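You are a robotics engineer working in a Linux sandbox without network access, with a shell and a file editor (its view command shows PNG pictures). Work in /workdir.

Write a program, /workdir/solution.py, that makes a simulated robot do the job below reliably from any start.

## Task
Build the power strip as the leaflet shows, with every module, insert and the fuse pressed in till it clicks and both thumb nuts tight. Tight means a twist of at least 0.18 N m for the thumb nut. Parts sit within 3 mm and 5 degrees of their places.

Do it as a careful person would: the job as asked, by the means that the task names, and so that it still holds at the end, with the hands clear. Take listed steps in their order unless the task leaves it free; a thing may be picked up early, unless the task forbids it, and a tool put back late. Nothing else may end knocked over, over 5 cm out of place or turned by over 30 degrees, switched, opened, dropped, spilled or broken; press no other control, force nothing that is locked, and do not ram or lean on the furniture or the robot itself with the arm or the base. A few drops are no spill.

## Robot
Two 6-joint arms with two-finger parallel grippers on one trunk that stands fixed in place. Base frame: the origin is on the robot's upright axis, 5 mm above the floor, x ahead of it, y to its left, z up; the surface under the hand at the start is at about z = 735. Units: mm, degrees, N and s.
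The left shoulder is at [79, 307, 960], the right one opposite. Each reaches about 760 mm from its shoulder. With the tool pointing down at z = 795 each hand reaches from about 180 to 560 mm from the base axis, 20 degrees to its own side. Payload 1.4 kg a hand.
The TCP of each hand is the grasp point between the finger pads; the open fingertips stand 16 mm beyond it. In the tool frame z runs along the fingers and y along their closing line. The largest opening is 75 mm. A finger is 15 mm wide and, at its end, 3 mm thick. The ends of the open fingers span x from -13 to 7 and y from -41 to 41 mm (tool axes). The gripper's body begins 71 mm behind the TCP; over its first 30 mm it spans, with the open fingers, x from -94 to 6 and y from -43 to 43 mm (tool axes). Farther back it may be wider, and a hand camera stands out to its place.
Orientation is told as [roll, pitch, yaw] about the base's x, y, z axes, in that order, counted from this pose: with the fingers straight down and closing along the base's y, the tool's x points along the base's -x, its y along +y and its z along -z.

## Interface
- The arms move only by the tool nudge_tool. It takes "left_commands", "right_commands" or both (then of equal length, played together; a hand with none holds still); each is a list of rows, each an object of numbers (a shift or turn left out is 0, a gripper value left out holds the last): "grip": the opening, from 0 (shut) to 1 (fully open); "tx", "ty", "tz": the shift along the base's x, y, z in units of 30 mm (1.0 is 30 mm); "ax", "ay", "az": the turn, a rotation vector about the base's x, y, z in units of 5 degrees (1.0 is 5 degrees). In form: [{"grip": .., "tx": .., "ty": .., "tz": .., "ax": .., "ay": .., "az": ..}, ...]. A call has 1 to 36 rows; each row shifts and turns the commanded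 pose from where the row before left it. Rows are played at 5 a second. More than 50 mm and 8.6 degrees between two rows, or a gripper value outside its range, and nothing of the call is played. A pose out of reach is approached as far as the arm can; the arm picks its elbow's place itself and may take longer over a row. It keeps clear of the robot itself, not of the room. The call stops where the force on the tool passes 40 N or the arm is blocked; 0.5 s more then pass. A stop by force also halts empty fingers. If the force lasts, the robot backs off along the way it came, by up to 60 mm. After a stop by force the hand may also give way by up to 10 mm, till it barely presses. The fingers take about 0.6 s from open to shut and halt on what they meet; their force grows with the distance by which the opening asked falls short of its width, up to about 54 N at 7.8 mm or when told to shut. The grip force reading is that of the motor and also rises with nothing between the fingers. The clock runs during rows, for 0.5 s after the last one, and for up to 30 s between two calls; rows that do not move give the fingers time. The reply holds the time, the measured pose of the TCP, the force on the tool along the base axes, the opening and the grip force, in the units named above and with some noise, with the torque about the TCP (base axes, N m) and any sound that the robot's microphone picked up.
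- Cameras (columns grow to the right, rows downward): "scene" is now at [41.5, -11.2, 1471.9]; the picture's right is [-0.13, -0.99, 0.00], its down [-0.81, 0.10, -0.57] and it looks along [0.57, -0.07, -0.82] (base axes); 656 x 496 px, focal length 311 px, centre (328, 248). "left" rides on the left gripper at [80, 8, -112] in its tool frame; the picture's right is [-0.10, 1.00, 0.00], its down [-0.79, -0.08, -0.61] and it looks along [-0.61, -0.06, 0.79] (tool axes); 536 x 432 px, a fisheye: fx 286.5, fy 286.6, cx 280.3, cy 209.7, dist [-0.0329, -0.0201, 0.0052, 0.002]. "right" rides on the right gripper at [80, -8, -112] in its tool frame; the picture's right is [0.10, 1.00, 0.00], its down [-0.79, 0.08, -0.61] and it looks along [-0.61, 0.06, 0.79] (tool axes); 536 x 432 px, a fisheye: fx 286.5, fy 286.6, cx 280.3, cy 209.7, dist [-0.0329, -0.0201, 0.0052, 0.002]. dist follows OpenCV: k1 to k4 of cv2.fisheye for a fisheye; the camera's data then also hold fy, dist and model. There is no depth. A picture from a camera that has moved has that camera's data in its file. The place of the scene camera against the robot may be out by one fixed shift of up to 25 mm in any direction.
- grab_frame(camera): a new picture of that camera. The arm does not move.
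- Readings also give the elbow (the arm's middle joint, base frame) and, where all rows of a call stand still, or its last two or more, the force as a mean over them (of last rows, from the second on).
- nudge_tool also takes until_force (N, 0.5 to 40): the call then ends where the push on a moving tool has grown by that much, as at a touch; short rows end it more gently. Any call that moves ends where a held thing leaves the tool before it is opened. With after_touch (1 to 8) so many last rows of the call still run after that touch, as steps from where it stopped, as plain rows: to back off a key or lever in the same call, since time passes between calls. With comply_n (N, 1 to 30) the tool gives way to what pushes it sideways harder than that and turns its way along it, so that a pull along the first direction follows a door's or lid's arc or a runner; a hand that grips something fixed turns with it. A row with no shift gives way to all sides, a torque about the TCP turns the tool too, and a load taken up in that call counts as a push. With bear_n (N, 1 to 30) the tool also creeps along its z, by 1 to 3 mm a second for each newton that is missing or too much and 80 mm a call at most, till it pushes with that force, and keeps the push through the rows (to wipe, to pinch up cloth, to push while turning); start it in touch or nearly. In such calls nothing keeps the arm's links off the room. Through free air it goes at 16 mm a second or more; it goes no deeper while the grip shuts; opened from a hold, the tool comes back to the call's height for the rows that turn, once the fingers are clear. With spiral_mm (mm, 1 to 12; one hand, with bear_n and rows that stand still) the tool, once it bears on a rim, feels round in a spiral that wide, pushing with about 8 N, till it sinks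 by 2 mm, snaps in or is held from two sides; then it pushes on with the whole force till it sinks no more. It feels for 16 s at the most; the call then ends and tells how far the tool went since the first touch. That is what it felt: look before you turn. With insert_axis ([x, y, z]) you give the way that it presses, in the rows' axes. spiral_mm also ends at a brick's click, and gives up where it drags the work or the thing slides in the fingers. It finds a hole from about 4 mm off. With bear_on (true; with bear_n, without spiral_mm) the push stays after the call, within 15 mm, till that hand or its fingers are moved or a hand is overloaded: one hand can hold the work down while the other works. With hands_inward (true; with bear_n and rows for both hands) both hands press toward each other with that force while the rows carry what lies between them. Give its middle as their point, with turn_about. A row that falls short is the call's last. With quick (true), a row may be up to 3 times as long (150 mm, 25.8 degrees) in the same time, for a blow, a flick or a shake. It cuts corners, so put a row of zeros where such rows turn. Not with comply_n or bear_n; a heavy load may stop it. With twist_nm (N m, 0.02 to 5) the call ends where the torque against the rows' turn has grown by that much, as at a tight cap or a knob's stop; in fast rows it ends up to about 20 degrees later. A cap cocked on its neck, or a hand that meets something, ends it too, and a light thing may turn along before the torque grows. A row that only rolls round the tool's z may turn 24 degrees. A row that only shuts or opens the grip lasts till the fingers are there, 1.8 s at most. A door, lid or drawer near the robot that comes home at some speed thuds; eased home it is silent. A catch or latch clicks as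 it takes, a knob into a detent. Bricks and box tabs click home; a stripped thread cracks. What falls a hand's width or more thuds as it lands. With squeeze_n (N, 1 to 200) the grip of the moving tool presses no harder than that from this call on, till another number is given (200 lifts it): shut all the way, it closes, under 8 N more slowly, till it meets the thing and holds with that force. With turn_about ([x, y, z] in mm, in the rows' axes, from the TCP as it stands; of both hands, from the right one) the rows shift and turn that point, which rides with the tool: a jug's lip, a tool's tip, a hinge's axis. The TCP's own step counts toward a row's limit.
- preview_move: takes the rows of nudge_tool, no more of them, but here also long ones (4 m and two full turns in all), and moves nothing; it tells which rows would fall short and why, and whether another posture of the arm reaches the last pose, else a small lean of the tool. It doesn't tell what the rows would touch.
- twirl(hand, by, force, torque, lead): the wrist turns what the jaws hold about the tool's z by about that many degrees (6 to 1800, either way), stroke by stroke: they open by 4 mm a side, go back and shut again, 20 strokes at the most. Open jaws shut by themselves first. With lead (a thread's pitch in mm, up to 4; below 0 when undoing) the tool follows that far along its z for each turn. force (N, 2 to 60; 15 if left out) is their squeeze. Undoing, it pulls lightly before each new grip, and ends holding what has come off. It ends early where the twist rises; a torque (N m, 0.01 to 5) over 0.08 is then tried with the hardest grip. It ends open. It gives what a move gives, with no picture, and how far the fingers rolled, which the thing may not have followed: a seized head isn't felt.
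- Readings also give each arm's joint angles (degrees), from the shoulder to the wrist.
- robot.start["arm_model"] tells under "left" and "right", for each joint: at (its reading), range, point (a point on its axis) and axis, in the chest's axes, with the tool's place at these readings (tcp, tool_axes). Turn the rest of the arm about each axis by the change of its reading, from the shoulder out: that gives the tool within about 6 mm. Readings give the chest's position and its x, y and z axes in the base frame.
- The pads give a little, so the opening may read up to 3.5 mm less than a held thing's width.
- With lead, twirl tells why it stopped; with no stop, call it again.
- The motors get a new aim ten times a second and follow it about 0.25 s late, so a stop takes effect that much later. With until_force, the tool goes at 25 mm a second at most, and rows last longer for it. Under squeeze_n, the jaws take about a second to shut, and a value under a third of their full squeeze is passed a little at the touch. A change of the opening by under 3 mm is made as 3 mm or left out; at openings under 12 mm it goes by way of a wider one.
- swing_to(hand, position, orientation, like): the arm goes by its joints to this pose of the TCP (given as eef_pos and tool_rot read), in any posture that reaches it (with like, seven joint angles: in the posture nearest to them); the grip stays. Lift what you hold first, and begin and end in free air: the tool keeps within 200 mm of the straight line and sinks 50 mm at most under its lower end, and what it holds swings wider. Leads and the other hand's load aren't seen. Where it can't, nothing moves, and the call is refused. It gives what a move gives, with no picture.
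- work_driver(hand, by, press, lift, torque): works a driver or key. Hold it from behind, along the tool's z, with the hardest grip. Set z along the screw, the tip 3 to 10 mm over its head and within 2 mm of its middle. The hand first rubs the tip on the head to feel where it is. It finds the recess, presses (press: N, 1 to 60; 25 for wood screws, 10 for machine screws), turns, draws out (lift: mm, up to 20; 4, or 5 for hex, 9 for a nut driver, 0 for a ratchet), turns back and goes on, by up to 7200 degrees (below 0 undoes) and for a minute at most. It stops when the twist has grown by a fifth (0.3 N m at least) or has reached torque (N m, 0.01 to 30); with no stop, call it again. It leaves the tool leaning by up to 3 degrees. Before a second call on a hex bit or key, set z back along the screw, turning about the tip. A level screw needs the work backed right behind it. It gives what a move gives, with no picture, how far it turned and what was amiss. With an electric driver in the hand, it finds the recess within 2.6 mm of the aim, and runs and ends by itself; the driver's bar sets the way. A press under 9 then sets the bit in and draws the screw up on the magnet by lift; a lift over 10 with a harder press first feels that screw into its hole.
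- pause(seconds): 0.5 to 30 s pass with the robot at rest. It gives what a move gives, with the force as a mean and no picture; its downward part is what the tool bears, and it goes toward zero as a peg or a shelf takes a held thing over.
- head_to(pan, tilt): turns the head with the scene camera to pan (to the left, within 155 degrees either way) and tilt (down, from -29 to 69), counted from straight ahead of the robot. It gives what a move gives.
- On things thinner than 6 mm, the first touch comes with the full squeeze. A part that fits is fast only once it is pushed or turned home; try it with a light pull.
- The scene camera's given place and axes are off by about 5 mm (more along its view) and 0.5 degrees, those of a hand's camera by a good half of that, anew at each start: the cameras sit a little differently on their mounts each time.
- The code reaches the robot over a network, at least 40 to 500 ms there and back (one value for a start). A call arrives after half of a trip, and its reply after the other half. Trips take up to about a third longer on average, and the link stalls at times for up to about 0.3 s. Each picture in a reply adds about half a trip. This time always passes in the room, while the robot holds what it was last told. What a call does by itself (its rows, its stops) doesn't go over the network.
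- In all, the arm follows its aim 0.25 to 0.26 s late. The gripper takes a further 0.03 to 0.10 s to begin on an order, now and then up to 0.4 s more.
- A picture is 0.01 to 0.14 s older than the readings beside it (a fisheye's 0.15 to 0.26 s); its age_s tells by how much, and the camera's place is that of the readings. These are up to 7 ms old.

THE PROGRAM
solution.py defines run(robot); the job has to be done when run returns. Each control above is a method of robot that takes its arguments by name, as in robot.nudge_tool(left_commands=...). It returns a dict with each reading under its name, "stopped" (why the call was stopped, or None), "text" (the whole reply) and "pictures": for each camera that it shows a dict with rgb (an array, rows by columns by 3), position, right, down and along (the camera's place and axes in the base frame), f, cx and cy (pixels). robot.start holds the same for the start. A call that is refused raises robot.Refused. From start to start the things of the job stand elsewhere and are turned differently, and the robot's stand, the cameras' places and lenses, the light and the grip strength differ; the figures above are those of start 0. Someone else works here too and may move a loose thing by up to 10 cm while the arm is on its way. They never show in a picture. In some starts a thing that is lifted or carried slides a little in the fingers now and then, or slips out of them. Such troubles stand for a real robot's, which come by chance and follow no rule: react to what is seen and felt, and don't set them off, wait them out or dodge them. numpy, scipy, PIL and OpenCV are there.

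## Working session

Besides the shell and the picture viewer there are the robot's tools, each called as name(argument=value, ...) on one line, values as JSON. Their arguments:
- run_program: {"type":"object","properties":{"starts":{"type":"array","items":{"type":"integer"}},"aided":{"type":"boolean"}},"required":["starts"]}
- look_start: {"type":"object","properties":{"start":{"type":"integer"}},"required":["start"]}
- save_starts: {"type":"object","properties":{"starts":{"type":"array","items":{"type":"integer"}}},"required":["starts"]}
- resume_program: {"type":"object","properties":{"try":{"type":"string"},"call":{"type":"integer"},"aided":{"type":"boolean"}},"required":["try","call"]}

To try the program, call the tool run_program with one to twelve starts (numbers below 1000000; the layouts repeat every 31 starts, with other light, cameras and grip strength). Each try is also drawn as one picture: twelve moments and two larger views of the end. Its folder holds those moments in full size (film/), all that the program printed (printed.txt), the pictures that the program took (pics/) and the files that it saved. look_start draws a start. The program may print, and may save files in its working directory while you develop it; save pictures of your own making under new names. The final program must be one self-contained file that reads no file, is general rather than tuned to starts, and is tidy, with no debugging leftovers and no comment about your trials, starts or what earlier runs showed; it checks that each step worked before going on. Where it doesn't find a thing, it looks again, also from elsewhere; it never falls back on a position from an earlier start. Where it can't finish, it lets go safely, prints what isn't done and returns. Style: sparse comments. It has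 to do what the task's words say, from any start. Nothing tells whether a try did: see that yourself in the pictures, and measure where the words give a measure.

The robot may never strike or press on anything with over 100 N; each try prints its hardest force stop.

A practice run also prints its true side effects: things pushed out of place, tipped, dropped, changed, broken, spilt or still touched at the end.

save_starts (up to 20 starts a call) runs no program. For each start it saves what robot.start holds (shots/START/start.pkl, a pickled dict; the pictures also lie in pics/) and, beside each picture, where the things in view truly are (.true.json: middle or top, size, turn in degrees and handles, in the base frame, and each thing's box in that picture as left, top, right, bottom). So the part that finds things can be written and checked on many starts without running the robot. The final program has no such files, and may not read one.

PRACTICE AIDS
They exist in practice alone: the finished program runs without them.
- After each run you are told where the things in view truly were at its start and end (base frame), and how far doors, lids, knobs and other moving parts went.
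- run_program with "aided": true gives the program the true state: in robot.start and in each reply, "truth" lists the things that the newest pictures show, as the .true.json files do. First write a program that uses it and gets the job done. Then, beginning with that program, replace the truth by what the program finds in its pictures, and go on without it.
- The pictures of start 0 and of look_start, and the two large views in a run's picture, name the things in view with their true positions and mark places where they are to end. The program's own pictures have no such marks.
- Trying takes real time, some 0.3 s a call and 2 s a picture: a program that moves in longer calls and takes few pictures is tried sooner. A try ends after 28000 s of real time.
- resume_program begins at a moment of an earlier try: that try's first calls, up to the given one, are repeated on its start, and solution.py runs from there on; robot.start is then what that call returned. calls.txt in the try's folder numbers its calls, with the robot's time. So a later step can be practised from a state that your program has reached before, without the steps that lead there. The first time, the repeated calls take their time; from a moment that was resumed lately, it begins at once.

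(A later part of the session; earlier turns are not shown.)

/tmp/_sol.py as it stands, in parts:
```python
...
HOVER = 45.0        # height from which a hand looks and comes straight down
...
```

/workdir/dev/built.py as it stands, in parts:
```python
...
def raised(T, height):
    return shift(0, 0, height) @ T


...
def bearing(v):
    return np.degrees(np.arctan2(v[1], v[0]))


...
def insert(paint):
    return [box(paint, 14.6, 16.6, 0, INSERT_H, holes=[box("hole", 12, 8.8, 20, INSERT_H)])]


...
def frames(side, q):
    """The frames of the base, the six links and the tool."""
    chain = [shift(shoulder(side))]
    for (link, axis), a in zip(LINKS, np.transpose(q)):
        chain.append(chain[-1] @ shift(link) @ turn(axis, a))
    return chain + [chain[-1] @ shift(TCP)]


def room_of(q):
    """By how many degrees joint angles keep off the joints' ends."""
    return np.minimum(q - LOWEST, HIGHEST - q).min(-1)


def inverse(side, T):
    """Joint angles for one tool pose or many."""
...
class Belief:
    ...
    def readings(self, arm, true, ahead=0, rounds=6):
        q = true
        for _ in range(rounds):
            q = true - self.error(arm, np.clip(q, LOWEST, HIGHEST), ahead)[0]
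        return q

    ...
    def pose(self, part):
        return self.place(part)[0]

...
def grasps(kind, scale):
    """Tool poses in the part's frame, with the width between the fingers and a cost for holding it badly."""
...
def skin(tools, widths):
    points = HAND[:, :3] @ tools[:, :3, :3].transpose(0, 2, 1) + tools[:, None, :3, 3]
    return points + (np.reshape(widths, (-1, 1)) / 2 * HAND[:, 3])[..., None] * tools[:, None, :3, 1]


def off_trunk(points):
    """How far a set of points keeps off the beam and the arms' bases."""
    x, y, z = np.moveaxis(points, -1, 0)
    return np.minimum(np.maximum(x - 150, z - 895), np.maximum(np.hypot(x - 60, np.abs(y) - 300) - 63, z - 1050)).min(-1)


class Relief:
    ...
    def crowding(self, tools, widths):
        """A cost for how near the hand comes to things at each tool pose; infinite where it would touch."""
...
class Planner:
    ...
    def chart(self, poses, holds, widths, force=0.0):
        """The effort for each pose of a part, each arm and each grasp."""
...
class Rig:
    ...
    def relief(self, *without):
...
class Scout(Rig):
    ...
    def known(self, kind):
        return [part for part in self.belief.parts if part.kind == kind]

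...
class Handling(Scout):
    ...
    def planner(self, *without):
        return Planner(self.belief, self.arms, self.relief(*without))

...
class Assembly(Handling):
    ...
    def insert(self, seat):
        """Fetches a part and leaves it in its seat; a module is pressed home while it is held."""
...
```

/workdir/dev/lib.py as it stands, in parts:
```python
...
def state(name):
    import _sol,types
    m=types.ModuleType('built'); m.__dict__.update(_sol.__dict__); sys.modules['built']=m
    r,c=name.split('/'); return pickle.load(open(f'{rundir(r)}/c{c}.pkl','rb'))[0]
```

run_program(starts=[104,105,106,107,108,109,110,112,113,127,128,131], aided=true)

```text
start 104: the program ran to its end; ended at 2124 s after 813 calls; force stops 0; side effects: none; picture: runs/051_start104/film.png
truly, at the start (base frame, mm): module channel middle [523.0, 68.0, 760.0], turned -92.0 degrees; end block middle [391.0, 360.0, 747.0], turned 110.0 degrees; end block middle [457.0, -189.0, 747.0], turned 97.0 degrees; strip cover middle [420.0, 76.0, 743.0], turned -99.0 degrees; fuse module middle [307.0, -179.0, 751.0], turned 111.0 degrees; mains module middle [353.0, 203.0, 751.0], turned -77.0 degrees; mains module middle [629.0, -236.0, 751.0], turned -64.0 degrees; mains module middle [666.0, -366.0, 751.0], turned -69.0 degrees; charger module middle [518.0, 453.0, 751.0], turned -118.0 degrees; data module middle [561.0, 335.0, 751.0], turned -3.0 degrees; data insert middle [599.0, 450.0, 740.0], turned -139.0 degrees; data insert middle [628.0, 308.0, 740.0], turned 32.0 degrees; fuse carrier middle [609.0, -41.0, 740.0], turned -29.0 degrees; thumb nut middle [322.0, -12.0, 740.0], turned 86.0 degrees; thumb nut middle [332.0, -98.0, 740.0], turned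 -137.0 degrees; fuse block middle [370.0, -270.0, 742.0], turned -97.0 degrees
truly, at the end (base frame, mm): module channel middle [521.0, 68.0, 760.0], turned -92.0 degrees; end block middle [514.0, -98.0, 754.0], turned -92.0 degrees; strip cover middle [521.0, 67.0, 764.0], turned -93.0 degrees; fuse module middle [527.0, 191.0, 757.0], turned 87.0 degrees; mains module middle [525.0, 142.0, 757.0], turned -92.0 degrees; mains module middle [522.0, 92.0, 757.0], turned -93.0 degrees; mains module middle [520.0, 43.0, 757.0], turned -92.0 degrees; charger module middle [518.0, -6.0, 757.0], turned 87.0 degrees; data module middle [516.0, -55.0, 757.0], turned -92.0 degrees; data insert middle [517.0, -44.0, 774.0], turned -92.0 degrees; data insert middle [516.0, -66.0, 774.0], turned -92.0 degrees; fuse carrier middle [527.0, 191.0, 771.0], turned 94.0 degrees; thumb nut middle [528.0, 234.0, 782.0], turned -145.0 degrees; thumb nut middle [514.0, -98.0, 782.0], turned 60.0 degrees; visiting cards middle [353.0, -470.0, 742.0], turned -1.0 degrees; welcome box left lid wing middle [312.0, -683.0, 734.0], turned to 0.0 degrees (shut 90.0, open 0.0)
truly, parts that move: welcome box left lid wing turns from 90 (shut) to 0 (open) degrees: 0 at the start, 0 to 0 on the way, 0 at the end
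fuse module: the fuse module lies otherwise than planned
charger: the left arm stopped short: stopped in row 7 (left hand): the held thing left the tool; the commanded pose is now the measured one
fuse: the left arm stopped short: stopped in row 8 (left hand): the held thing left the tool; the commanded pose is now the measured one
blue insert: the blue insert lies otherwise than planned
blue insert: the blue insert lies otherwise than planned

start 105: the program ran to its end; ended at 2183 s after 790 calls; force stops 0; side effects: none; picture: runs/051_start105/film.png
truly, at the start (base frame, mm): module channel middle [468.0, -87.0, 774.0], turned -104.0 degrees; end block middle [517.0, 250.0, 761.0], turned -6.0 degrees; end block middle [315.0, -418.0, 761.0], turned 147.0 degrees; strip cover middle [245.0, -166.0, 756.0], turned -108.0 degrees; fuse module middle [585.0, -419.0, 764.0], turned 122.0 degrees; mains module middle [682.0, 137.0, 764.0], turned 133.0 degrees; mains module middle [329.0, -331.0, 764.0], turned -49.0 degrees; mains module middle [492.0, -427.0, 764.0], turned -161.0 degrees; charger module middle [500.0, 142.0, 764.0], turned -62.0 degrees; data module middle [430.0, 210.0, 764.0], turned 113.0 degrees; data insert middle [330.0, 161.0, 753.0], turned -129.0 degrees; data insert middle [579.0, 124.0, 753.0], turned 79.0 degrees; fuse carrier middle [217.0, -497.0, 754.0], turned 118.0 degrees; thumb nut middle [301.0, 107.0, 753.0], turned 86.0 degrees; thumb nut middle [376.0, 4.0, 753.0], turned -180.0 degrees; fuse block middle [248.0, -405.0, 756.0], turned -104.0 degrees
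truly, at the end (base frame, mm): module channel middle [467.0, -87.0, 774.0], turned -104.0 degrees; end block middle [426.0, -252.0, 767.0], turned 76.0 degrees; strip cover middle [467.0, -87.0, 777.0], turned -104.0 degrees; fuse module middle [497.0, 35.0, 770.0], turned -104.0 degrees; mains module middle [461.0, -112.0, 770.0], turned -104.0 degrees; mains module middle [473.0, -63.0, 770.0], turned 76.0 degrees; mains module middle [485.0, -14.0, 770.0], turned -104.0 degrees; charger module middle [449.0, -160.0, 770.0], turned -104.0 degrees; data module middle [437.0, -209.0, 770.0], turned -104.0 degrees; data insert middle [440.0, -198.0, 788.0], turned -104.0 degrees; data insert middle [434.0, -220.0, 788.0], turned -105.0 degrees; fuse carrier middle [497.0, 35.0, 785.0], turned 162.0 degrees; thumb nut middle [508.0, 77.0, 796.0], turned -149.0 degrees; thumb nut middle [426.0, -252.0, 796.0], turned 103.0 degrees; fuse block middle [248.0, -405.0, 756.0], turned -104.0 degrees; visiting cards middle [206.0, -600.0, 755.0], turned -8.0 degrees

start 106: the program ran to its end; ended at 2636 s after 937 calls; force stops 0; side effects: none; picture: runs/051_start106/film.png
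truly, at the start (base frame, mm): module channel middle [483.0, 43.0, 773.0], turned -89.0 degrees; end block middle [477.0, 405.0, 760.0], turned -130.0 degrees; end block middle [324.0, -56.0, 760.0], turned 27.0 degrees; strip cover middle [396.0, 39.0, 756.0], turned 88.0 degrees; fuse module middle [271.0, -303.0, 763.0], turned -84.0 degrees; mains module middle [281.0, 250.0, 763.0], turned 50.0 degrees; mains module middle [569.0, -434.0, 763.0], turned 79.0 degrees; mains module middle [319.0, -195.0, 763.0], turned -120.0 degrees; charger module middle [568.0, 148.0, 763.0], turned 111.0 degrees; data module middle [526.0, 305.0, 763.0], turned -131.0 degrees; data insert middle [453.0, 294.0, 753.0], turned -61.0 degrees; data insert middle [272.0, 89.0, 753.0], turned -98.0 degrees; fuse carrier middle [497.0, -201.0, 754.0], turned 134.0 degrees; thumb nut middle [330.0, -259.0, 753.0], turned 113.0 degrees; thumb nut middle [322.0, 44.0, 753.0], turned 34.0 degrees; fuse block middle [351.0, -320.0, 767.0], turned 91.0 degrees
truly, at the end (base frame, mm): module channel middle [483.0, 43.0, 773.0], turned -90.0 degrees; end block middle [484.0, -117.0, 766.0], turned -90.0 degrees; strip cover middle [483.0, 42.0, 776.0], turned 90.0 degrees; fuse module middle [483.0, 161.0, 769.0], turned -90.0 degrees; mains module middle [483.0, 19.0, 769.0], turned -90.0 degrees; mains module middle [483.0, 66.0, 770.0], turned 90.0 degrees; mains module middle [483.0, 114.0, 769.0], turned -90.0 degrees; charger module middle [483.0, -28.0, 769.0], turned 90.0 degrees; data module middle [484.0, -75.0, 769.0], turned -90.0 degrees; data insert middle [484.0, -64.0, 786.0], turned 90.0 degrees; data insert middle [484.0, -86.0, 786.0], turned -90.0 degrees;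 fuse carrier middle [483.0, 161.0, 783.0], turned -90.0 degrees; thumb nut middle [484.0, -117.0, 793.0], turned 58.0 degrees; thumb nut middle [483.0, 202.0, 793.0], turned 42.0 degrees; visiting cards middle [361.0, -520.0, 755.0], turned 7.0 degrees; fuse block middle [351.0, -320.0, 767.0], turned 91.0 degrees
white module: the white module isn't where it should be
red module: the red module isn't where it should be
red module: the red module isn't to be found
red module: the red module isn't where it should be
red module: the red module isn't where it should be

start 107: the program ran to its end; ended at 1951 s after 773 calls; force stops 0; side effects: none; picture: runs/051_start107/film.png
truly, at the start (base frame, mm): module channel middle [473.0, -47.0, 763.0], turned -90.0 degrees; end block middle [236.0, 289.0, 750.0], turned 77.0 degrees; end block middle [469.0, -456.0, 750.0], turned 54.0 degrees; strip cover middle [302.0, -32.0, 746.0], turned -94.0 degrees; fuse module middle [228.0, -292.0, 753.0], turned -103.0 degrees; mains module middle [277.0, 374.0, 753.0], turned 5.0 degrees; mains module middle [484.0, -330.0, 753.0], turned 21.0 degrees; mains module middle [218.0, -113.0, 753.0], turned -104.0 degrees; charger module middle [344.0, 238.0, 753.0], turned 3.0 degrees; data module middle [473.0, 189.0, 753.0], turned -96.0 degrees; data insert middle [383.0, -56.0, 743.0], turned -87.0 degrees; data insert middle [515.0, 319.0, 743.0], turned -60.0 degrees; fuse carrier middle [252.0, -468.0, 743.0], turned -52.0 degrees; thumb nut middle [424.0, 303.0, 743.0], turned -121.0 degrees; thumb nut middle [238.0, 32.0, 743.0], turned 172.0 degrees; fuse block middle [276.0, -374.0, 745.0], turned -95.0 degrees
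truly, at the end (base frame, mm): module channel middle [463.0, -41.0, 763.0], turned -91.0 degrees; end block middle [461.0, -201.0, 756.0], turned -91.0 degrees; strip cover middle [463.0, -41.0, 766.0], turned -91.0 degrees; fuse module middle [464.0, 77.0, 759.0], turned -91.0 degrees; mains module middle [464.0, 30.0, 759.0], turned -91.0 degrees; mains module middle [463.0, -17.0, 759.0], turned 89.0 degrees; mains module middle [463.0, -65.0, 759.0], turned 89.0 degrees; charger module middle [462.0, -112.0, 759.0], turned -91.0 degrees; data module middle [462.0, -159.0, 759.0], turned -91.0 degrees; data insert middle [462.0, -148.0, 776.0], turned -91.0 degrees; data insert middle [462.0, -170.0, 776.0], turned -91.0 degrees; fuse carrier middle [464.0, 77.0, 773.0], turned -147.0 degrees; thumb nut middle [465.0, 119.0, 783.0], turned 96.0 degrees; thumb nut middle [461.0, -201.0, 783.0], turned 118.0 degrees; visiting cards middle [264.0, -574.0, 745.0], turned 1.0 degrees; fuse block middle [276.0, -374.0, 745.0], turned -95.0 degrees
truly, parts that move: welcome box lid flap turns from 90 (shut) to 0 (open) degrees: 0 at the start, 0 to 0 on the way, 0 at the end
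charger: the charger lies otherwise than planned
cover: the cover lies otherwise than planned
cover: the cover isn't where it should be
cover: the cover lies otherwise than planned
cover: the cover lies otherwise than planned

start 108: the program ran to its end; ended at 1764 s after 712 calls; force stops 0; side effects: none; picture: runs/051_start108/film.png
truly, at the start (base frame, mm): module channel middle [481.0, 46.0, 767.0], turned -96.0 degrees; end block middle [416.0, 438.0, 755.0], turned -75.0 degrees; end block middle [425.0, -189.0, 755.0], turned 27.0 degrees; strip cover middle [364.0, -10.0, 750.0], turned -97.0 degrees; fuse module middle [273.0, -70.0, 758.0], turned 121.0 degrees; mains module middle [578.0, 59.0, 758.0], turned -117.0 degrees; mains module middle [403.0, -366.0, 758.0], turned 146.0 degrees; mains module middle [513.0, -214.0, 758.0], turned 154.0 degrees; charger module middle [613.0, 338.0, 758.0], turned -180.0 degrees; data module middle [326.0, 457.0, 758.0], turned 1.0 degrees; data insert middle [478.0, 394.0, 747.0], turned 154.0 degrees; data insert middle [414.0, 256.0, 747.0], turned 158.0 degrees; fuse carrier middle [563.0, -69.0, 748.0], turned -74.0 degrees; thumb nut middle [449.0, 301.0, 747.0], turned -123.0 degrees; thumb nut middle [247.0, -216.0, 747.0], turned 30.0 degrees; fuse block middle [319.0, -326.0, 750.0], turned -96.0 degrees
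truly, at the end (base frame, mm): module channel middle [471.0, 35.0, 767.0], turned -96.0 degrees; end block middle [454.0, -128.0, 761.0], turned 85.0 degrees; strip cover middle [470.0, 35.0, 771.0], turned -96.0 degrees; fuse module middle [483.0, 156.0, 764.0], turned 84.0 degrees; mains module middle [468.0, 11.0, 764.0], turned -96.0 degrees; mains module middle [473.0, 59.0, 764.0], turned -96.0 degrees; mains module middle [478.0, 108.0, 764.0], turned -96.0 degrees; charger module middle [463.0, -38.0, 764.0], turned 84.0 degrees; data module middle [458.0, -86.0, 764.0], turned -96.0 degrees; data insert middle [459.0, -75.0, 781.0], turned 84.0 degrees; data insert middle [457.0, -97.0, 781.0], turned -96.0 degrees; fuse carrier middle [483.0, 156.0, 778.0], turned -152.0 degrees; thumb nut middle [487.0, 198.0, 789.0], turned 165.0 degrees; thumb nut middle [454.0, -128.0, 789.0], turned -51.0 degrees; visiting cards middle [303.0, -526.0, 749.0], turned 0.0 degrees; fuse block middle [319.0, -326.0, 750.0], turned -96.0 degrees
end block: the left arm stopped short: stopped in row 6 (left hand): the held thing left the tool; the commanded pose is now the measured one

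start 109: the program ran to its end; ended at 2229 s after 787 calls; force stops 0; side effects: none; picture: runs/051_start109/film.png
truly, at the start (base frame, mm): module channel middle [520.0, -46.0, 769.0], turned -104.0 degrees; end block middle [740.0, 342.0, 756.0], turned 78.0 degrees; end block middle [276.0, -214.0, 756.0], turned -33.0 degrees; strip cover middle [410.0, -8.0, 751.0], turned -104.0 degrees; fuse module middle [643.0, -375.0, 759.0], turned -179.0 degrees; mains module middle [548.0, 313.0, 759.0], turned 89.0 degrees; mains module middle [547.0, -385.0, 759.0], turned -58.0 degrees; mains module middle [302.0, -444.0, 759.0], turned 171.0 degrees; charger module middle [756.0, 200.0, 759.0], turned 172.0 degrees; data module middle [351.0, 151.0, 759.0], turned -97.0 degrees; data insert middle [655.0, 158.0, 748.0], turned -18.0 degrees; data insert middle [579.0, 210.0, 748.0], turned -36.0 degrees; fuse carrier middle [508.0, -495.0, 748.0], turned -172.0 degrees; thumb nut middle [522.0, 212.0, 748.0], turned -51.0 degrees; thumb nut middle [327.0, 28.0, 748.0], turned 72.0 degrees; fuse block middle [329.0, -349.0, 750.0], turned -102.0 degrees
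truly, at the end (base frame, mm): module channel middle [510.0, -40.0, 769.0], turned -98.0 degrees; end block middle [485.0, -213.0, 762.0], turned -98.0 degrees; strip cover middle [510.0, -39.0, 773.0], turned -98.0 degrees; fuse module middle [529.0, 88.0, 765.0], turned -98.0 degrees; mains module middle [521.0, 37.0, 766.0], turned -98.0 degrees; mains module middle [514.0, -14.0, 765.0], turned 82.0 degrees; mains module middle [507.0, -65.0, 766.0], turned -98.0 degrees; charger module middle [499.0, -116.0, 765.0], turned -98.0 degrees; data module middle [492.0, -167.0, 765.0], turned -98.0 degrees; data insert middle [493.0, -156.0, 783.0], turned -98.0 degrees; data insert middle [490.0, -179.0, 783.0], turned 82.0 degrees; fuse carrier middle [529.0, 88.0, 781.0], turned -134.0 degrees; thumb nut middle [485.0, -212.0, 792.0], turned -23.0 degrees; thumb nut middle [535.0, 133.0, 792.0], turned 46.0 degrees; visiting cards middle [294.0, -546.0, 767.0], turned -6.0 degrees; fuse block middle [329.0, -349.0, 750.0], turned -102.0 degrees

start 110: the program ran to its end; ended at 2234 s after 892 calls; force stops 0; side effects: none; picture: runs/051_start110/film.png
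truly, at the start (base frame, mm): module channel middle [527.0, 267.0, 778.0], turned -74.0 degrees; end block middle [413.0, 562.0, 765.0], turned -108.0 degrees; end block middle [420.0, -83.0, 765.0], turned -13.0 degrees; strip cover middle [421.0, 278.0, 760.0], turned 104.0 degrees; fuse module middle [770.0, -111.0, 768.0], turned 16.0 degrees; mains module middle [400.0, 658.0, 768.0], turned -165.0 degrees; mains module middle [495.0, -214.0, 768.0], turned -63.0 degrees; mains module middle [683.0, 25.0, 768.0], turned 25.0 degrees; charger module middle [258.0, 597.0, 768.0], turned 145.0 degrees; data module middle [604.0, 373.0, 768.0], turned -87.0 degrees; data insert middle [475.0, 502.0, 757.0], turned -10.0 degrees; data insert middle [554.0, 510.0, 757.0], turned 6.0 degrees; fuse carrier middle [425.0, 17.0, 758.0], turned -85.0 degrees; thumb nut middle [287.0, 379.0, 757.0], turned -171.0 degrees; thumb nut middle [351.0, 298.0, 757.0], turned -133.0 degrees; visiting cards middle [543.0, -303.0, 759.0], turned 20.0 degrees
truly, at the end (base frame, mm): module channel middle [521.0, 265.0, 778.0], turned -77.0 degrees; end block middle [559.0, 99.0, 771.0], turned -77.0 degrees; strip cover middle [521.0, 265.0, 781.0], turned 103.0 degrees; fuse module middle [492.0, 387.0, 774.0], turned -77.0 degrees; mains module middle [504.0, 338.0, 774.0], turned 103.0 degrees; mains module middle [515.0, 289.0, 774.0], turned 103.0 degrees; mains module middle [527.0, 240.0, 775.0], turned -77.0 degrees; charger module middle [538.0, 191.0, 775.0], turned -77.0 degrees; data module middle [550.0, 142.0, 775.0], turned -77.0 degrees; data insert middle [547.0, 153.0, 792.0], turned -77.0 degrees; data insert middle [552.0, 130.0, 792.0], turned 103.0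 degrees; fuse carrier middle [492.0, 387.0, 789.0], turned -86.0 degrees; thumb nut middle [560.0, 99.0, 800.0], turned -153.0 degrees; thumb nut middle [482.0, 430.0, 800.0], turned 35.0 degrees; visiting cards middle [543.0, -303.0, 759.0], turned 20.0 degrees; welcome box left lid wing middle [579.0, -517.0, 751.0], turned to 0.0 degrees (shut 90.0, open 0.0)
truly, parts that move: welcome box lid flap turns from 90 (shut) to 0 (open) degrees: 0 at the start, 0 to 0 on the way, 0 at the end; welcome box left lid wing turns from 90 (shut) to 0 (open) degrees: 0 at the start, 0 to 0 on the way, 0 at the end

start 112: the program ran to its end; ended at 1965 s after 710 calls; force stops 0; side effects: none; picture: runs/051_start112/film.png
truly, at the start (base frame, mm): module channel middle [501.0, 73.0, 768.0], turned -84.0 degrees; end block middle [437.0, 388.0, 755.0], turned -64.0 degrees; end block middle [350.0, -150.0, 755.0], turned 110.0 degrees; strip cover middle [386.0, 138.0, 750.0], turned 92.0 degrees; fuse module middle [309.0, -53.0, 758.0], turned 131.0 degrees; mains module middle [507.0, 398.0, 758.0], turned 0.0 degrees; mains module middle [447.0, -393.0, 758.0], turned 104.0 degrees; mains module middle [593.0, -248.0, 758.0], turned -58.0 degrees; charger module middle [556.0, 245.0, 758.0], turned -85.0 degrees; data module middle [481.0, 482.0, 758.0], turned 63.0 degrees; data insert middle [343.0, 422.0, 747.0], turned 137.0 degrees; data insert middle [281.0, 132.0, 747.0], turned -77.0 degrees; fuse carrier middle [510.0, -175.0, 748.0], turned -78.0 degrees; thumb nut middle [279.0, 285.0, 748.0], turned 89.0 degrees; thumb nut middle [588.0, -37.0, 748.0], turned 178.0 degrees; fuse block middle [398.0, -299.0, 750.0],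 turned -84.0 degrees
truly, at the end (base frame, mm): module channel middle [501.0, 73.0, 768.0], turned -84.0 degrees; end block middle [518.0, -92.0, 761.0], turned -84.0 degrees; strip cover middle [501.0, 72.0, 771.0], turned 96.0 degrees; fuse module middle [488.0, 194.0, 764.0], turned 96.0 degrees; mains module middle [493.0, 146.0, 764.0], turned 96.0 degrees; mains module middle [498.0, 97.0, 765.0], turned -84.0 degrees; mains module middle [503.0, 49.0, 764.0], turned 96.0 degrees; charger module middle [508.0, 0.0, 764.0], turned -84.0 degrees; data module middle [513.0, -49.0, 764.0], turned -84.0 degrees; data insert middle [512.0, -38.0, 781.0], turned -84.0 degrees; data insert middle [515.0, -60.0, 781.0], turned -84.0 degrees; fuse carrier middle [488.0, 194.0, 779.0], turned -140.0 degrees; thumb nut middle [483.0, 237.0, 789.0], turned -74.0 degrees; thumb nut middle [518.0, -91.0, 789.0], turned 29.0 degrees; visiting cards middle [424.0, -498.0, 750.0], turned 12.0 degrees; fuse block middle [398.0, -299.0, 750.0], turned -84.0 degrees
fuse module: the fuse module isn't where it should be

start 113: the program ran to its end; ended at 2133 s after 825 calls; force stops 0; side effects: none; picture: runs/051_start113/film.png
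truly, at the start (base frame, mm): module channel middle [495.0, -53.0, 759.0], turned 82.0 degrees; end block middle [684.0, 296.0, 747.0], turned 70.0 degrees; end block middle [285.0, -138.0, 747.0], turned 150.0 degrees; strip cover middle [395.0, 18.0, 742.0], turned -102.0 degrees; fuse module middle [405.0, -496.0, 750.0], turned -54.0 degrees; mains module middle [552.0, 387.0, 750.0], turned 93.0 degrees; mains module middle [675.0, -390.0, 750.0], turned -81.0 degrees; mains module middle [394.0, -296.0, 750.0], turned -123.0 degrees; charger module middle [561.0, 219.0, 750.0], turned -176.0 degrees; data module middle [344.0, 161.0, 750.0], turned -39.0 degrees; data insert middle [496.0, 193.0, 740.0], turned -6.0 degrees; data insert middle [465.0, 356.0, 740.0], turned -6.0 degrees; fuse carrier middle [252.0, -288.0, 740.0], turned 104.0 degrees; thumb nut middle [362.0, -184.0, 740.0], turned -46.0 degrees; thumb nut middle [337.0, 30.0, 740.0], turned 66.0 degrees; fuse block middle [316.0, -375.0, 753.0], turned -102.0 degrees
truly, at the end (base frame, mm): module channel middle [494.0, -53.0, 759.0], turned 82.0 degrees; end block middle [514.0, 100.0, 752.0], turned 82.0 degrees; end block middle [473.0, -206.0, 752.0], turned 82.0 degrees; strip cover middle [494.0, -53.0, 762.0], turned -98.0 degrees; fuse module middle [479.0, -166.0, 755.0], turned 82.0 degrees; mains module middle [497.0, -30.0, 755.0], turned -97.0 degrees; mains module middle [491.0, -76.0, 755.0], turned 82.0 degrees; mains module middle [485.0, -121.0, 755.0], turned -98.0 degrees; charger module middle [503.0, 15.0, 755.0], turned 82.0 degrees; data module middle [509.0, 61.0, 755.0], turned 82.0 degrees; data insert middle [508.0, 50.0, 771.0], turned 82.0 degrees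; data insert middle [510.0, 71.0, 771.0], turned 82.0 degrees; fuse carrier middle [479.0, -166.0, 769.0], turned 121.0 degrees; thumb nut middle [514.0, 100.0, 779.0], turned -169.0 degrees; thumb nut middle [474.0, -206.0, 779.0], turned -169.0 degrees; visiting cards middle [279.0, -572.0, 743.0], turned -6.0 degrees
cover: the cover lies otherwise than planned

start 127: the program ran to its end; ended at 2485 s after 931 calls; force stops 0; side effects: none; picture: runs/051_start127/film.png
truly, at the start (base frame, mm): 
truly, at the end (base frame, mm): 
white module: the left arm stopped short: stopped in row 1 (left hand): the held thing left the tool; the commanded pose is now the measured one
end block: the right arm stopped short: stopped in row 8 (right hand): the held thing left the tool; the commanded pose is now the measured one

start 128: the program ran to its end; ended at 2356 s after 953 calls; force stops 0; side effects: none; picture: runs/051_start128/film.png
truly, at the start (base frame, mm): module channel middle [574.0, 132.0, 766.0], turned -73.0 degrees; end block middle [563.0, 399.0, 754.0], turned 83.0 degrees; end block middle [402.0, -112.0, 754.0], turned 53.0 degrees; strip cover middle [451.0, 100.0, 750.0], turned -82.0 degrees; fuse module middle [795.0, -253.0, 757.0], turned 140.0 degrees; mains module middle [437.0, 325.0, 757.0], turned 178.0 degrees; mains module middle [608.0, -272.0, 757.0], turned 174.0 degrees; mains module middle [646.0, -171.0, 757.0], turned -107.0 degrees; charger module middle [462.0, 432.0, 757.0], turned 149.0 degrees; data module middle [370.0, 143.0, 757.0], turned -115.0 degrees; data insert middle [364.0, 345.0, 747.0], turned 179.0 degrees; data insert middle [626.0, 458.0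, 747.0], turned 18.0 degrees; fuse carrier middle [472.0, -191.0, 748.0], turned -9.0 degrees; thumb nut middle [467.0, -131.0, 747.0], turned 167.0 degrees; thumb nut middle [358.0, 275.0, 747.0], turned 35.0 degrees; fuse block middle [508.0, -305.0, 749.0], turned -80.0 degrees
truly, at the end (base frame, mm): module channel middle [544.0, 123.0, 766.0], turned -90.0 degrees; end block middle [542.0, -29.0, 760.0], turned -90.0 degrees; strip cover middle [544.0, 123.0, 769.0], turned -91.0 degrees; fuse module middle [545.0, 235.0, 762.0], turned -90.0 degrees; mains module middle [544.0, 101.0, 762.0], turned 90.0 degrees; mains module middle [544.0, 145.0, 762.0], turned 90.0 degrees; mains module middle [544.0, 190.0, 762.0], turned -90.0 degrees; charger module middle [543.0, 56.0, 763.0], turned 90.0 degrees; data module middle [543.0, 11.0, 762.0], turned -91.0 degrees; data insert middle [543.0, 21.0, 778.0], turned -91.0 degrees; data insert middle [543.0, 1.0, 778.0], turned 89.0 degrees; fuse carrier middle [545.0, 235.0, 776.0], turned 85.0 degrees; thumb nut middle [543.0, -28.0, 785.0], turned 81.0 degrees; thumb nut middle [545.0, 274.0, 785.0], turned -61.0 degrees; visiting cards middle [546.0, -502.0, 750.0], turned 16.0 degrees; fuse block middle [508.0, -305.0, 749.0], turned -80.0 degrees
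white module: the white module isn't where it should be

start 131: the program ran to its end; ended at 760 s after 339 calls; force stops 0; side effects: none; picture: runs/051_start131/film.png
truly, at the start (base frame, mm): module channel middle [489.0, -141.0, 770.0], turned -108.0 degrees; end block middle [590.0, 136.0, 758.0], turned -40.0 degrees; end block middle [174.0, -465.0, 758.0], turned 168.0 degrees; strip cover middle [328.0, -194.0, 754.0], turned 77.0 degrees; fuse module middle [332.0, -550.0, 761.0], turned -30.0 degrees; mains module middle [406.0, 295.0, 761.0], turned -98.0 degrees; mains module middle [389.0, -467.0, 761.0], turned -88.0 degrees; mains module middle [208.0, -358.0, 761.0], turned -82.0 degrees; charger module middle [508.0, 138.0, 761.0], turned 11.0 degrees; data module middle [550.0, 294.0, 761.0], turned -92.0 degrees; data insert middle [654.0, 218.0, 751.0], turned -96.0 degrees; data insert middle [697.0, 120.0, 751.0], turned 99.0 degrees; fuse carrier middle [366.0, -396.0, 752.0], turned -85.0 degrees; thumb nut middle [213.0, -275.0, 751.0], turned 104.0 degrees; thumb nut middle [466.0, -360.0, 751.0], turned 3.0 degrees; fuse block middle [250.0, -442.0, 753.0], turned -101.0 degrees
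truly, at the end (base frame, mm): module channel middle [487.0, -141.0, 770.0], turned -108.0 degrees; end block middle [592.0, 133.0, 758.0], turned -28.0 degrees; end block middle [174.0, -465.0, 758.0], turned 168.0 degrees; strip cover middle [328.0, -194.0, 754.0], turned 77.0 degrees; fuse module middle [522.0, -36.0, 767.0], turned 72.0 degrees; mains module middle [508.0, -78.0, 766.0], turned -108.0 degrees; mains module middle [494.0, -120.0, 766.0], turned 72.0 degrees; mains module middle [480.0, -162.0, 766.0], turned 71.0 degrees; charger module middle [466.0, -204.0, 766.0], turned 72.0 degrees; data module middle [452.0, -247.0, 766.0], turned -108.0 degrees; data insert middle [654.0, 218.0, 751.0], turned -96.0 degrees; data insert middle [697.0, 120.0, 751.0], turned 99.0 degrees; fuse carrier middle [366.0, -396.0, 752.0], turned -85.0 degrees; thumb nut middle [213.0, -275.0, 751.0], turned 104.0 degrees; thumb nut middle [466.0, -360.0, 751.0], turned 3.0 degrees; fuse block middle [250.0, -442.0, 753.0], turned -101.0 degrees
red module: the right arm stopped short: stopped in row 10 (right hand): the held thing left the tool; the commanded pose is now the measured one
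end block: the left arm stopped short: stopped in row 8 (left hand): the held thing left the tool; the commanded pose is now the measured one
end block: no hand can reach the end block
end block: no hand can reach the end block
end block: no hand can reach the end block
end block: no hand can reach the end block
end block: no hand can reach the end block
end block: no hand can reach the end block
```

```bash
cd /workdir; cat > dev/sum.sh <<'E'
#!/bin/bash
for d in /workdir/runs/$1_*; do echo "$(basename $d) snaps $(grep -c "'snap'" $d/log.txt) wring $(grep -c 'wring.*True' $d/log.txt) troubles $(grep -c TROUBLE $d/log.txt) $(grep ^END $d/log.txt)"; done
E
chmod +x dev/sum.sh; dev/sum.sh 051
```

```text
051_start104 snaps 9 wring 3 troubles 5 END 813 2896s undone []
051_start105 snaps 9 wring 3 troubles 0 END 790 3163s undone []
051_start106 snaps 9 wring 3 troubles 5 END 937 3523s undone []
051_start107 snaps 9 wring 3 troubles 6 END 773 2555s undone []
051_start108 snaps 9 wring 3 troubles 2 END 712 2485s undone []
051_start109 snaps 9 wring 3 troubles 0 END 787 3342s undone []
051_start110 snaps 9 wring 3 troubles 0 END 892 4034s undone []
051_start112 snaps 9 wring 3 troubles 1 END 710 2778s undone []
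051_start113 snaps 9 wring 3 troubles 1 END 825 3349s undone []
051_start127 snaps 9 wring 3 troubles 2 END 931 3864s undone []
051_start128 snaps 9 wring 3 troubles 2 END 953 3648s undone []
051_start131 snaps 6 wring 0 troubles 12 END 339 879s undone [end block end block fuse blue insert yellow insert cover nut nut]
```

```bash
cd /workdir; python3 dev/lg.py 051_131 270 340 | cut -c1-600; python3 dev/lg.py 051_106 100 400 | cut -c1-900
```

```text
 270L[.9 0 11.1] F10[1.9 .3 6.9] F10[2.1 .2 6.9] 275L[1.1 -2.5 10.9] F10[1.9 -1.5 7.4] F10[-.5 -2.8 6.6] 280L[.9 -2.7 10.8] F10[.9 -3.2 6.7] F10[.5 -3.5 6.5] 285L[1 -2.9 10.6] F10[.9 -2.4 6.7] F10[.9 -2.7 6.3] 291L[1.7 -1.7 8.4] F10[.3 -1.4 6.2] 296L[1.5 -2 8.5] F10[1.1 -3.1 6.4] s2[3.4 1.6 .7] 304L[0 .1 10.9] F12[-1.1 -.5 5.2] F13[-1.1 -.5 4.7] *snap* F16[-.8 -.5 .6] 311 admit (0) 0 [-6.2 2.8 .9] 0
== 311 data 814s
311 take end block left at [596 132 742] w 41.7 lean 24 -> 24 [430 110 742] stage 15.2 s1[-1.1 .4 -1]
TROUBLE 320 the left arm stopped short: stopped in row 8 (left hand): the held thing left the tool 320 recover 327 fingertips (0) inf left 0 327 fingertips (0) inf left 0
TROUBLE 327 no hand can reach the end block 327 recover 329 fingertips (0) inf left 0 329 fingertips (0) inf left 0
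TROUBLE 329 no hand can reach the end block 329 recover 331 fingertips (0) inf left 0 331 fingertips (0) inf left 0
TROUBLE 331 no hand can reach the end block 331 recover 333 fingertips (0) inf left 0 333 fingertips (0) inf left 0
TROUBLE 333 no hand can reach the end block 333 recover 335 fingertips (0) inf left 0 335 fingertips (0) inf left 0
TROUBLE 335 no hand can reach the end block 335 recover 337 fingertips (0) inf left 0 337 fingertips (0) inf left 0
TROUBLE 337 no hand can reach the end block
Traceback (most recent call last):
File "/workdir/dev/built.py", line 2321, in whole if not seat.done: job.persist(job.install,seat,ATTEMPTS); checkpoint(job,seat.kind)
File "/workdir/dev/built.py", line 1968, in persist step(seat)
File "/workdir/dev/built.py", line 1980, in install self.insert(seat)
File "/workdir/dev/built.py", line 2047, in insert part, target = self.fetch(seat.kind, goals, MOST_FORCE if else seat.push)
File "/workdir/dev/built.py", line 1803, in fetch self.draw_near(part)
File "/workdir/dev/built.py", line 1870, in draw_near raise Trouble(f"no hand can reach the {part.kind}") built.Trouble: no hand can reach the end block 
== 337 end 877s 337 recover END 339 879s undone [end block end block fuse blue insert yellow insert cover nut nut]
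 F10[1.1 .1 4.8] F13[-.3 .5 3] *snap* F16[1.6 -1.1 -.5] 106 admit (0) 0 [-2.9 -1.9 2.9] 1
== 106 fuse 376s
106 take white left at [283 251 743] w 44.4 lean 0 -> 0 [484 115 749] final 5.3 @108 whi 01 0 BAD @108 whi 01 0 BAD
TROUBLE 108 the white isn't where it should be 108 recover
115 take white left at [321 -194 743] w 44.4 lean 30 -> 30 [484 115 749] final 8.6 s1[.1 .2 -.5] gap 43.3 [-1.7 -1.4 -.2] s2[-.3 -.3 -1] 128L[.1 .1 10.9] F10[.3 -.3 6.8] F10[.2 -.7 3.5] F13[.6 -1.6 2.9] *snap* F16[-.7 -1.7 -.9] 136 admit (0) 0 [-2.9 -1.5 2] 0
== 136 white 435s
136 take red right at [572 -434 743] w 46.4 lean 18 -> 18 [310 160 743] stage 11.9 s1[-.8 -1.1 -.5] gap 45.5 [-.6 -1 .1] s2[-.7 2.2 31.3] @154 red .27 52 BAD @154 red .27 52 BAD
TROUBLE 154 the red isn't where it should be 154 recover 161 seek red @205 cha .70 54
TROUBLE 234 the red isn't to be found 234 recover 241 seek red @273 red .55 65 BAD @273 red .55 65 BAD
TROUBLE 273 the red isn't where it should be 273 recover 280 seek red @318 red .52 62 BAD @318 red .52 62 BAD
TROUBLE 318 the red isn't where it should be 318 recover 325 seek red
337 take red left at [311 162 778] w 44.4 lean 6.1 -> 6 [485 68.3 749] final 5.5 s1[-.4 -.1 .6] gap 43.3 [-.3 0 .1] s2[-.2 -.8 1.5] 350L[-1 -1.2 10.9] F10[-.8 -.5 3.2] *snap* F13[-.7 -.7 -1] 356 admit (0) 0 [-2.3 -1.2 3.1] 1
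== 356 red 1148s 356 seek white
358 take white left at [289 159 743] w 44.4 lean 12 -> 12 [486 20.9 749] final 6.1 s1[.3 .3 .5] gap 43.3 [.3 -.3 .1] s2[-.4 1.1 -2] 371L[.2 .1 10.7] F10[3.1 -.6 3.3] F13[1.8 -.1 1.4] *snap* F16[2 -.1 -2.8] 378 admit (0) 0 [-2.4 -2 2.1] 1
== 378 white 1189s
378 take charger left at [570 150 743] w 44.4 lean 18 -> 18 [487 -26.4 749] final 8.2 s1[-.2 .9 -.3] gap 43.3 [-.9 -.6 -.1] s2[-.7 0 -1.9] 391L[-.4 -2 13.7] F10[-2 -2.3 11.5] 395L[0 .2 12.4] F10[-3.7 2.3 3.2] F13[-2.7 .7 .5] *snap* F16[-3.4 1 -2.3]
```

```bash
cd /workdir && export OMP_NUM_THREADS=1 && grep -h "take end block" runs/*_start69/log.txt runs/*_start38/log.txt runs/*_start100/log.txt; cat > /tmp/t.py <<'E'
import sys; sys.path.insert(0,'/workdir/dev')
from lib import *
job=state('51_131/337'); B=job.belief
print(B.scale,B.table)
for p in B.parts: print(p.kind,B.pose(p)[:3,3],round(bearing(B.pose(p)[:3,0])),p.carrier is not None)
p=job.known('end block')[0]; pl=job.planner(p); pose=B.pose(p)
holds,widths,flaws=grasps('end block',B.scale)
c=pl.chart([pose],holds,widths); print(np.isfinite(c).sum(),c.min())
arm=job.arms[1]; tools=pose@holds; ok=(np.abs(tools[:,2,1])<.2)&(tools[:,2,2]<-.42); tools=tools[ok]; w=widths[ok]
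q=inverse(arm.side,tools); above=inverse(arm.side,raised(tools,HOVER)); ok=(room_of(q)>1)&(room_of(above)>-1)&(q[:,2]>0)
print(len(q),ok.sum()); tools,w,q,above=tools[ok],w[ok],q[ok],above[ok]
read=B.readings(arm,q,rounds=2)
for t,a,b,c,d,r in zip(tools,pl.relief.crowding(tools,w),room_of(read),room_of(read+above-q),off_trunk(skin(frames(arm.side,read)[-1],w)),read):
    if np.random.rand()<.3: print(t[:3,2],t[:3,0],'crowd %.1f room %.1f %.1f trunk %.1f'%(a,b,c,d),np.round(r))
h=pl.relief.maps[...,0]-B.table; cv2.imwrite('/tmp/a.png',cv2.resize(np.clip(h*1.5+150,0,255).astype('uint8')[::-1,::-1],None,fx=1.3,fy=1.3))
E
python3 /tmp/t.py
```

```text
0.9256791617474773 742.9465582608201
channel [ 492.61 -144.29  742.95] -108 False
leaflet [ 572.92 -172.62  742.95] -100 False
cover [ 332.68 -195.56  742.95] 77 False
fuse [ 358.89 -407.66  748.1 ] 39 False
fuse module [527.64 -38.88 748.51] -108 True
end block [ 176.85 -466.88  742.95] 168 False
nut [ 470.93 -362.95  742.95] 0 False
white module [513.63 -81.04 748.5 ] 72 True
data module [ 457.59 -249.71  748.5 ] -108 True
blue insert [659.49 201.48 749.7 ] -62 False
yellow insert [701.32 129.47 749.7 ] -107 False
charger [ 471.6  -207.54  748.5 ] 72 True
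white module [ 485.61 -165.37  748.5 ] -108 True
nut [ 216.8  -277.86  742.95] -6 False
red module [ 499.62 -123.21  748.5 ] -108 True
0 inf
336 238
[ 0.3  -0.07 -0.95] [ 0.93 -0.2   0.31] crowd inf room 7.9 11.9 trunk -97.5 [-86.   3. 166.   4. -17. 105.]
[ 0.65 -0.14 -0.74] [ 0.73 -0.16  0.67] crowd inf room 9.2 9.4 trunk -118.6 [-109.   27.  165.   -9.  -41.   80.]
[ 0.79 -0.17 -0.59] [ 0.57 -0.12  0.81] crowd inf room 9.6 9.6 trunk -119.8 [-115.   42.  159.   -6.  -51.   67.]
[ 0.2  -0.04 -0.98] [-0.96  0.21 -0.21] crowd inf room 21.0 25.5 trunk -35.0 [-56.   4. 153.  13.  -8. -45.]
[-0.1   0.02 -0.99] [-0.97  0.21  0.1 ] crowd inf room 34.5 37.8 trunk -7.3 [-47.  17. 140.  27.   4. -36.]
[-0.3   0.07 -0.95] [-0.93  0.2   0.31] crowd inf room 44.4 41.0 trunk 4.3 [-43.  28. 130.  37.  10. -31.]
[-0.73  0.16 -0.67] [-0.65  0.14  0.74] crowd inf room 22.7 16.6 trunk 2.4 [-37.  56. 103.  65.  19. -18.]
[-0.17 -0.79 -0.59] [ 0.12  0.57 -0.81] crowd inf room 3.8 7.0 trunk -30.8 [-21.   9. 170. -12.  54.  74.]
[-0.14 -0.65 -0.74] [ 0.16  0.73 -0.67] crowd inf room 5.0 9.5 trunk -32.5 [-33.  -1. 169.  -8.  39.  61.]
[-0.11 -0.49 -0.87] [ 0.18  0.85 -0.5 ] crowd inf room 9.8 14.8 trunk -36.7 [-45.  -3. 164.  -0.  25.  52.]
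[-0.  0. -1.] [0.21 0.98 0.  ] crowd inf room 29.9 33.6 trunk -53.1 [-65.  12. 144.  22.   1.  35.]
[ 0.02  0.1  -0.99] [0.21 0.97 0.1 ] crowd inf room 34.6 37.9 trunk -55.1 [-68.  17. 139.  27.  -3.  33.]
[ 0.16  0.73 -0.67] [0.14 0.65 0.74] crowd inf room 22.6 16.4 trunk -61.1 [-78.  55. 103.  65. -17.  16.]
[-0.04 -0.2  -0.98] [-0.21 -0.96  0.21] crowd inf room 1.8 1.8 trunk -29.4 [ -35.    0.  164.    9.   11. -115.]
[-0.09 -0.4  -0.91] [-0.19 -0.89  0.41] crowd inf room 6.2 9.6 trunk -26.6 [ -23.    7.  168.   -1.   24. -103.]
[-0.12 -0.57 -0.81] [-0.17 -0.79  0.59] crowd inf room 6.6 8.0 trunk -24.8 [-11.  21. 167.  -9.  36. -90.]
[ 0.3  -0.07 -0.95] [ 0.93 -0.2   0.31] crowd inf room 8.3 13.0 trunk -92.3 [-87.   0. 166.   7. -17. 104.]
[ 0.4  -0.09 -0.91] [ 0.89 -0.19  0.41] crowd inf room 7.1 11.2 trunk -104.1 [-94.   4. 167.   3. -23.  97.]
[ 0.57 -0.12 -0.81] [ 0.79 -0.17  0.59] crowd inf room 8.0 9.9 trunk -117.5 [-106.   18.  166.   -3.  -35.   83.]
[ 0.85 -0.18 -0.5 ] [ 0.49 -0.11  0.87] crowd inf room 3.3 3.3 trunk -128.5 [-122.   49.  153.    6.  -54.   54.]
[ 0.79 -0.17 -0.59] [-0.57  0.12 -0.81] crowd inf room 5.7 9.4 trunk -130.5 [-97.   8. 168.  -5. -53. -84.]
[ 0.49 -0.11 -0.87] [-0.85  0.18 -0.5 ] crowd inf room 10.3 15.8 trunk -66.3 [-72.  -6. 164.   4. -25. -58.]
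[-0.  0. -1.] [-0.98  0.21  0.  ] crowd inf room 30.2 34.2 trunk -8.9 [-50.  11. 144.  24.   0. -39.]
[-0.3   0.07 -0.95] [-0.93  0.2   0.31] crowd inf room 45.3 39.3 trunk 7.6 [-42.  27. 129.  39.   9. -30.]
[ 0.4  -0.09 -0.91] [ 0.89 -0.19  0.41] crowd inf room 7.3 11.3 trunk -105.0 [-97.   5. 167.   4. -23.  94.]
[ 0.57 -0.12 -0.81] [ 0.79 -0.17  0.59] crowd inf room 8.7 10.4 trunk -123.9 [-109.   19.  165.   -2.  -35.   80.]
[ 0.65 -0.14 -0.74] [ 0.73 -0.16  0.67] crowd inf room 10.9 10.9 trunk -132.5 [-114.   27.  163.   -2.  -40.   73.]
[ 0.73 -0.16 -0.67] [ 0.65 -0.14  0.74] crowd inf room 6.8 6.8 trunk -131.8 [-118.   36.  160.   -1.  -45.   66.]
[ 0.79 -0.17 -0.59] [ 0.57 -0.12  0.81] crowd inf room 3.5 3.5 trunk -136.1 [-121.   43.  156.    3.  -49.   58.]
[ 0.85 -0.18 -0.5 ] [-0.49  0.11 -0.87] crowd inf room 7.0 10.0 trunk -142.2 [-102.   12.  167.   -2.  -60.  -91.]
[ 0.79 -0.17 -0.59] [-0.57  0.12 -0.81] crowd inf room 5.7 9.9 trunk -123.5 [-96.   4. 168.  -2. -53. -82.]
[ 0.73 -0.16 -0.67] [-0.65  0.14 -0.74] crowd inf room 5.6 10.6 trunk -105.3 [-90.  -2. 168.  -1. -46. -75.]
[ 0.57 -0.12 -0.81] [-0.79  0.17 -0.59] crowd inf room 8.5 14.1 trunk -75.0 [-77.  -7. 166.   3. -32. -61.]
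[ 0.4  -0.09 -0.91] [-0.89  0.19 -0.41] crowd inf room 14.5 20.0 trunk -48.2 [-65.  -5. 160.   9. -18. -52.]
[-0.3   0.07 -0.95] [-0.93  0.2   0.31] crowd inf room 47.0 38.7 trunk 10.2 [-42.  28. 127.  40.   9. -30.]
[-0.4   0.09 -0.91] [-0.89  0.19  0.41] crowd inf room 43.1 34.1 trunk 12.9 [-40.  34. 122.  45.  11. -27.]
[-0.49  0.11 -0.87] [-0.85  0.18  0.5 ] crowd inf room 37.6 29.4 trunk 14.1 [-39.  40. 116.  50.  13. -25.]
[-0.57  0.12 -0.81] [-0.79  0.17  0.59] crowd inf room 31.9 24.5 trunk 15.9 [-38.  46. 110.  56.  15. -22.]
[-0.79  0.17 -0.59] [-0.57  0.12  0.81] crowd inf room 14.2 9.1 trunk 16.2 [-36.  64.  93.  74.  19. -15.]
[ 0.57 -0.12 -0.81] [ 0.79 -0.17  0.59] crowd inf room 7.7 10.0 trunk -113.0 [-105.   15.  166.   -2.  -35.   85.]
[ 0.85 -0.18 -0.5 ] [ 0.49 -0.11  0.87] crowd inf room 3.8 3.8 trunk -127.0 [-121.   47.  154.    6.  -55.   55.]
[ 0.49 -0.11 -0.87] [-0.85  0.18 -0.5 ] crowd inf room 9.8 15.3 trunk -67.5 [-74.  -6. 164.   5. -26. -60.]
[ 0.4  -0.09 -0.91] [-0.89  0.19 -0.41] crowd inf room 12.8 18.3 trunk -53.3 [-68.  -5. 161.   8. -19. -55.]
[ 0.3  -0.07 -0.95] [-0.93  0.2  -0.31] crowd inf room 16.3 21.6 trunk -40.0 [-63.  -2. 158.  11. -13. -51.]
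[ 0.1  -0.02 -0.99] [-0.97  0.21 -0.1 ] crowd inf room 24.6 29.3 trunk -16.7 [-54.   5. 149.  19.  -4. -43.]
[-0.  0. -1.] [-0.98  0.21  0.  ] crowd inf room 29.3 33.4 trunk -6.8 [-51.  10. 145.  24.   0. -40.]
[-0.65  0.14 -0.74] [-0.73  0.16  0.67] crowd inf room 26.5 19.5 trunk 6.6 [-38.  49. 108.  61.  17. -21.]
[-0.73  0.16 -0.67] [-0.65  0.14  0.74] crowd inf room 20.6 14.4 trunk 7.7 [-37.  55. 102.  67.  18. -18.]
[-0.12 -0.57 -0.81] [ 0.17  0.79 -0.59] crowd inf room 7.3 12.5 trunk -33.1 [-37.  -5. 167.  -0.  33.  59.]
[ 0.12  0.57 -0.81] [0.17 0.79 0.59] crowd inf room 32.5 24.7 trunk -62.1 [-77.  44. 112.  56. -14.  20.]
[ 0.16  0.73 -0.67] [0.14 0.65 0.74] crowd inf room 20.8 14.6 trunk -62.8 [-78.  56. 101.  67. -17.  15.]
[ 0.18  0.85 -0.5 ] [0.11 0.49 0.87] crowd inf room 8.7 4.3 trunk -74.5 [-80.  68.  89.  79. -19.  11.]
[-0.04 -0.2  -0.98] [-0.21 -0.96  0.21] crowd inf room 2.6 2.6 trunk -28.9 [ -35.   -2.  164.   12.   11. -114.]
[-0.12 -0.57 -0.81] [-0.17 -0.79  0.59] crowd inf room 7.2 8.9 trunk -23.5 [ -9.  19. 167.  -4.  36. -87.]
[-0.18 -0.85 -0.5 ] [ 0.11  0.49 -0.87] crowd inf room 6.9 9.6 trunk -25.8 [-12.  12. 167.   0.  60.  89.]
[-0.11 -0.49 -0.87] [ 0.18  0.85 -0.5 ] crowd inf room 10.8 16.4 trunk -34.2 [-45.  -7. 163.   5.  25.  52.]
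[-0.02 -0.1  -0.99] [ 0.21  0.97 -0.1 ] crowd inf room 27.0 31.5 trunk -49.2 [-63.   7. 147.  20.   4.  37.]
[ 0.02  0.1  -0.99] [0.21 0.97 0.1 ] crowd inf room 36.8 40.3 trunk -56.8 [-69.  17. 137.  29.  -3.  32.]
[ 0.07  0.3  -0.95] [0.2  0.93 0.31] crowd inf room 47.2 38.4 trunk -60.4 [-73.  28. 127.  40.  -8.  27.]
[ 0.16  0.73 -0.67] [0.14 0.65 0.74] crowd inf room 20.1 14.1 trunk -64.1 [-79.  57.  99.  68. -17.  15.]
[-0.04 -0.2  -0.98] [-0.21 -0.96  0.21] crowd inf room 5.3 5.3 trunk -27.2 [ -32.   -3.  164.   13.   12. -112.]
[-0.14 -0.65 -0.74] [-0.16 -0.73  0.67] crowd inf room 10.3 10.5 trunk -21.7 [ -1.  29. 164.  -3.  41. -76.]
[-0.09 -0.4  -0.91] [ 0.19  0.89 -0.41] crowd inf room 12.5 17.9 trunk -36.3 [-47.  -5. 161.   7.  20.  51.]
[-0.02 -0.1  -0.99] [ 0.21  0.97 -0.1 ] crowd inf room 24.7 29.3 trunk -49.3 [-61.   5. 149.  19.   5.  39.]
[ 0.16  0.73 -0.67] [0.14 0.65 0.74] crowd inf room 20.5 14.2 trunk -62.1 [-78.  54. 102.  67. -17.  16.]
[ 0.18  0.85 -0.5 ] [0.11 0.49 0.87] crowd inf room 8.4 3.8 trunk -72.4 [-79.  66.  90.  80. -19.  11.]
[-0.04 -0.2  -0.98] [-0.21 -0.96  0.21] crowd inf room 0.7 0.7 trunk -30.1 [ -36.   -3.  163.   13.   11. -116.]grep: runs/*_start69/log.txt: No such file or directory
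```

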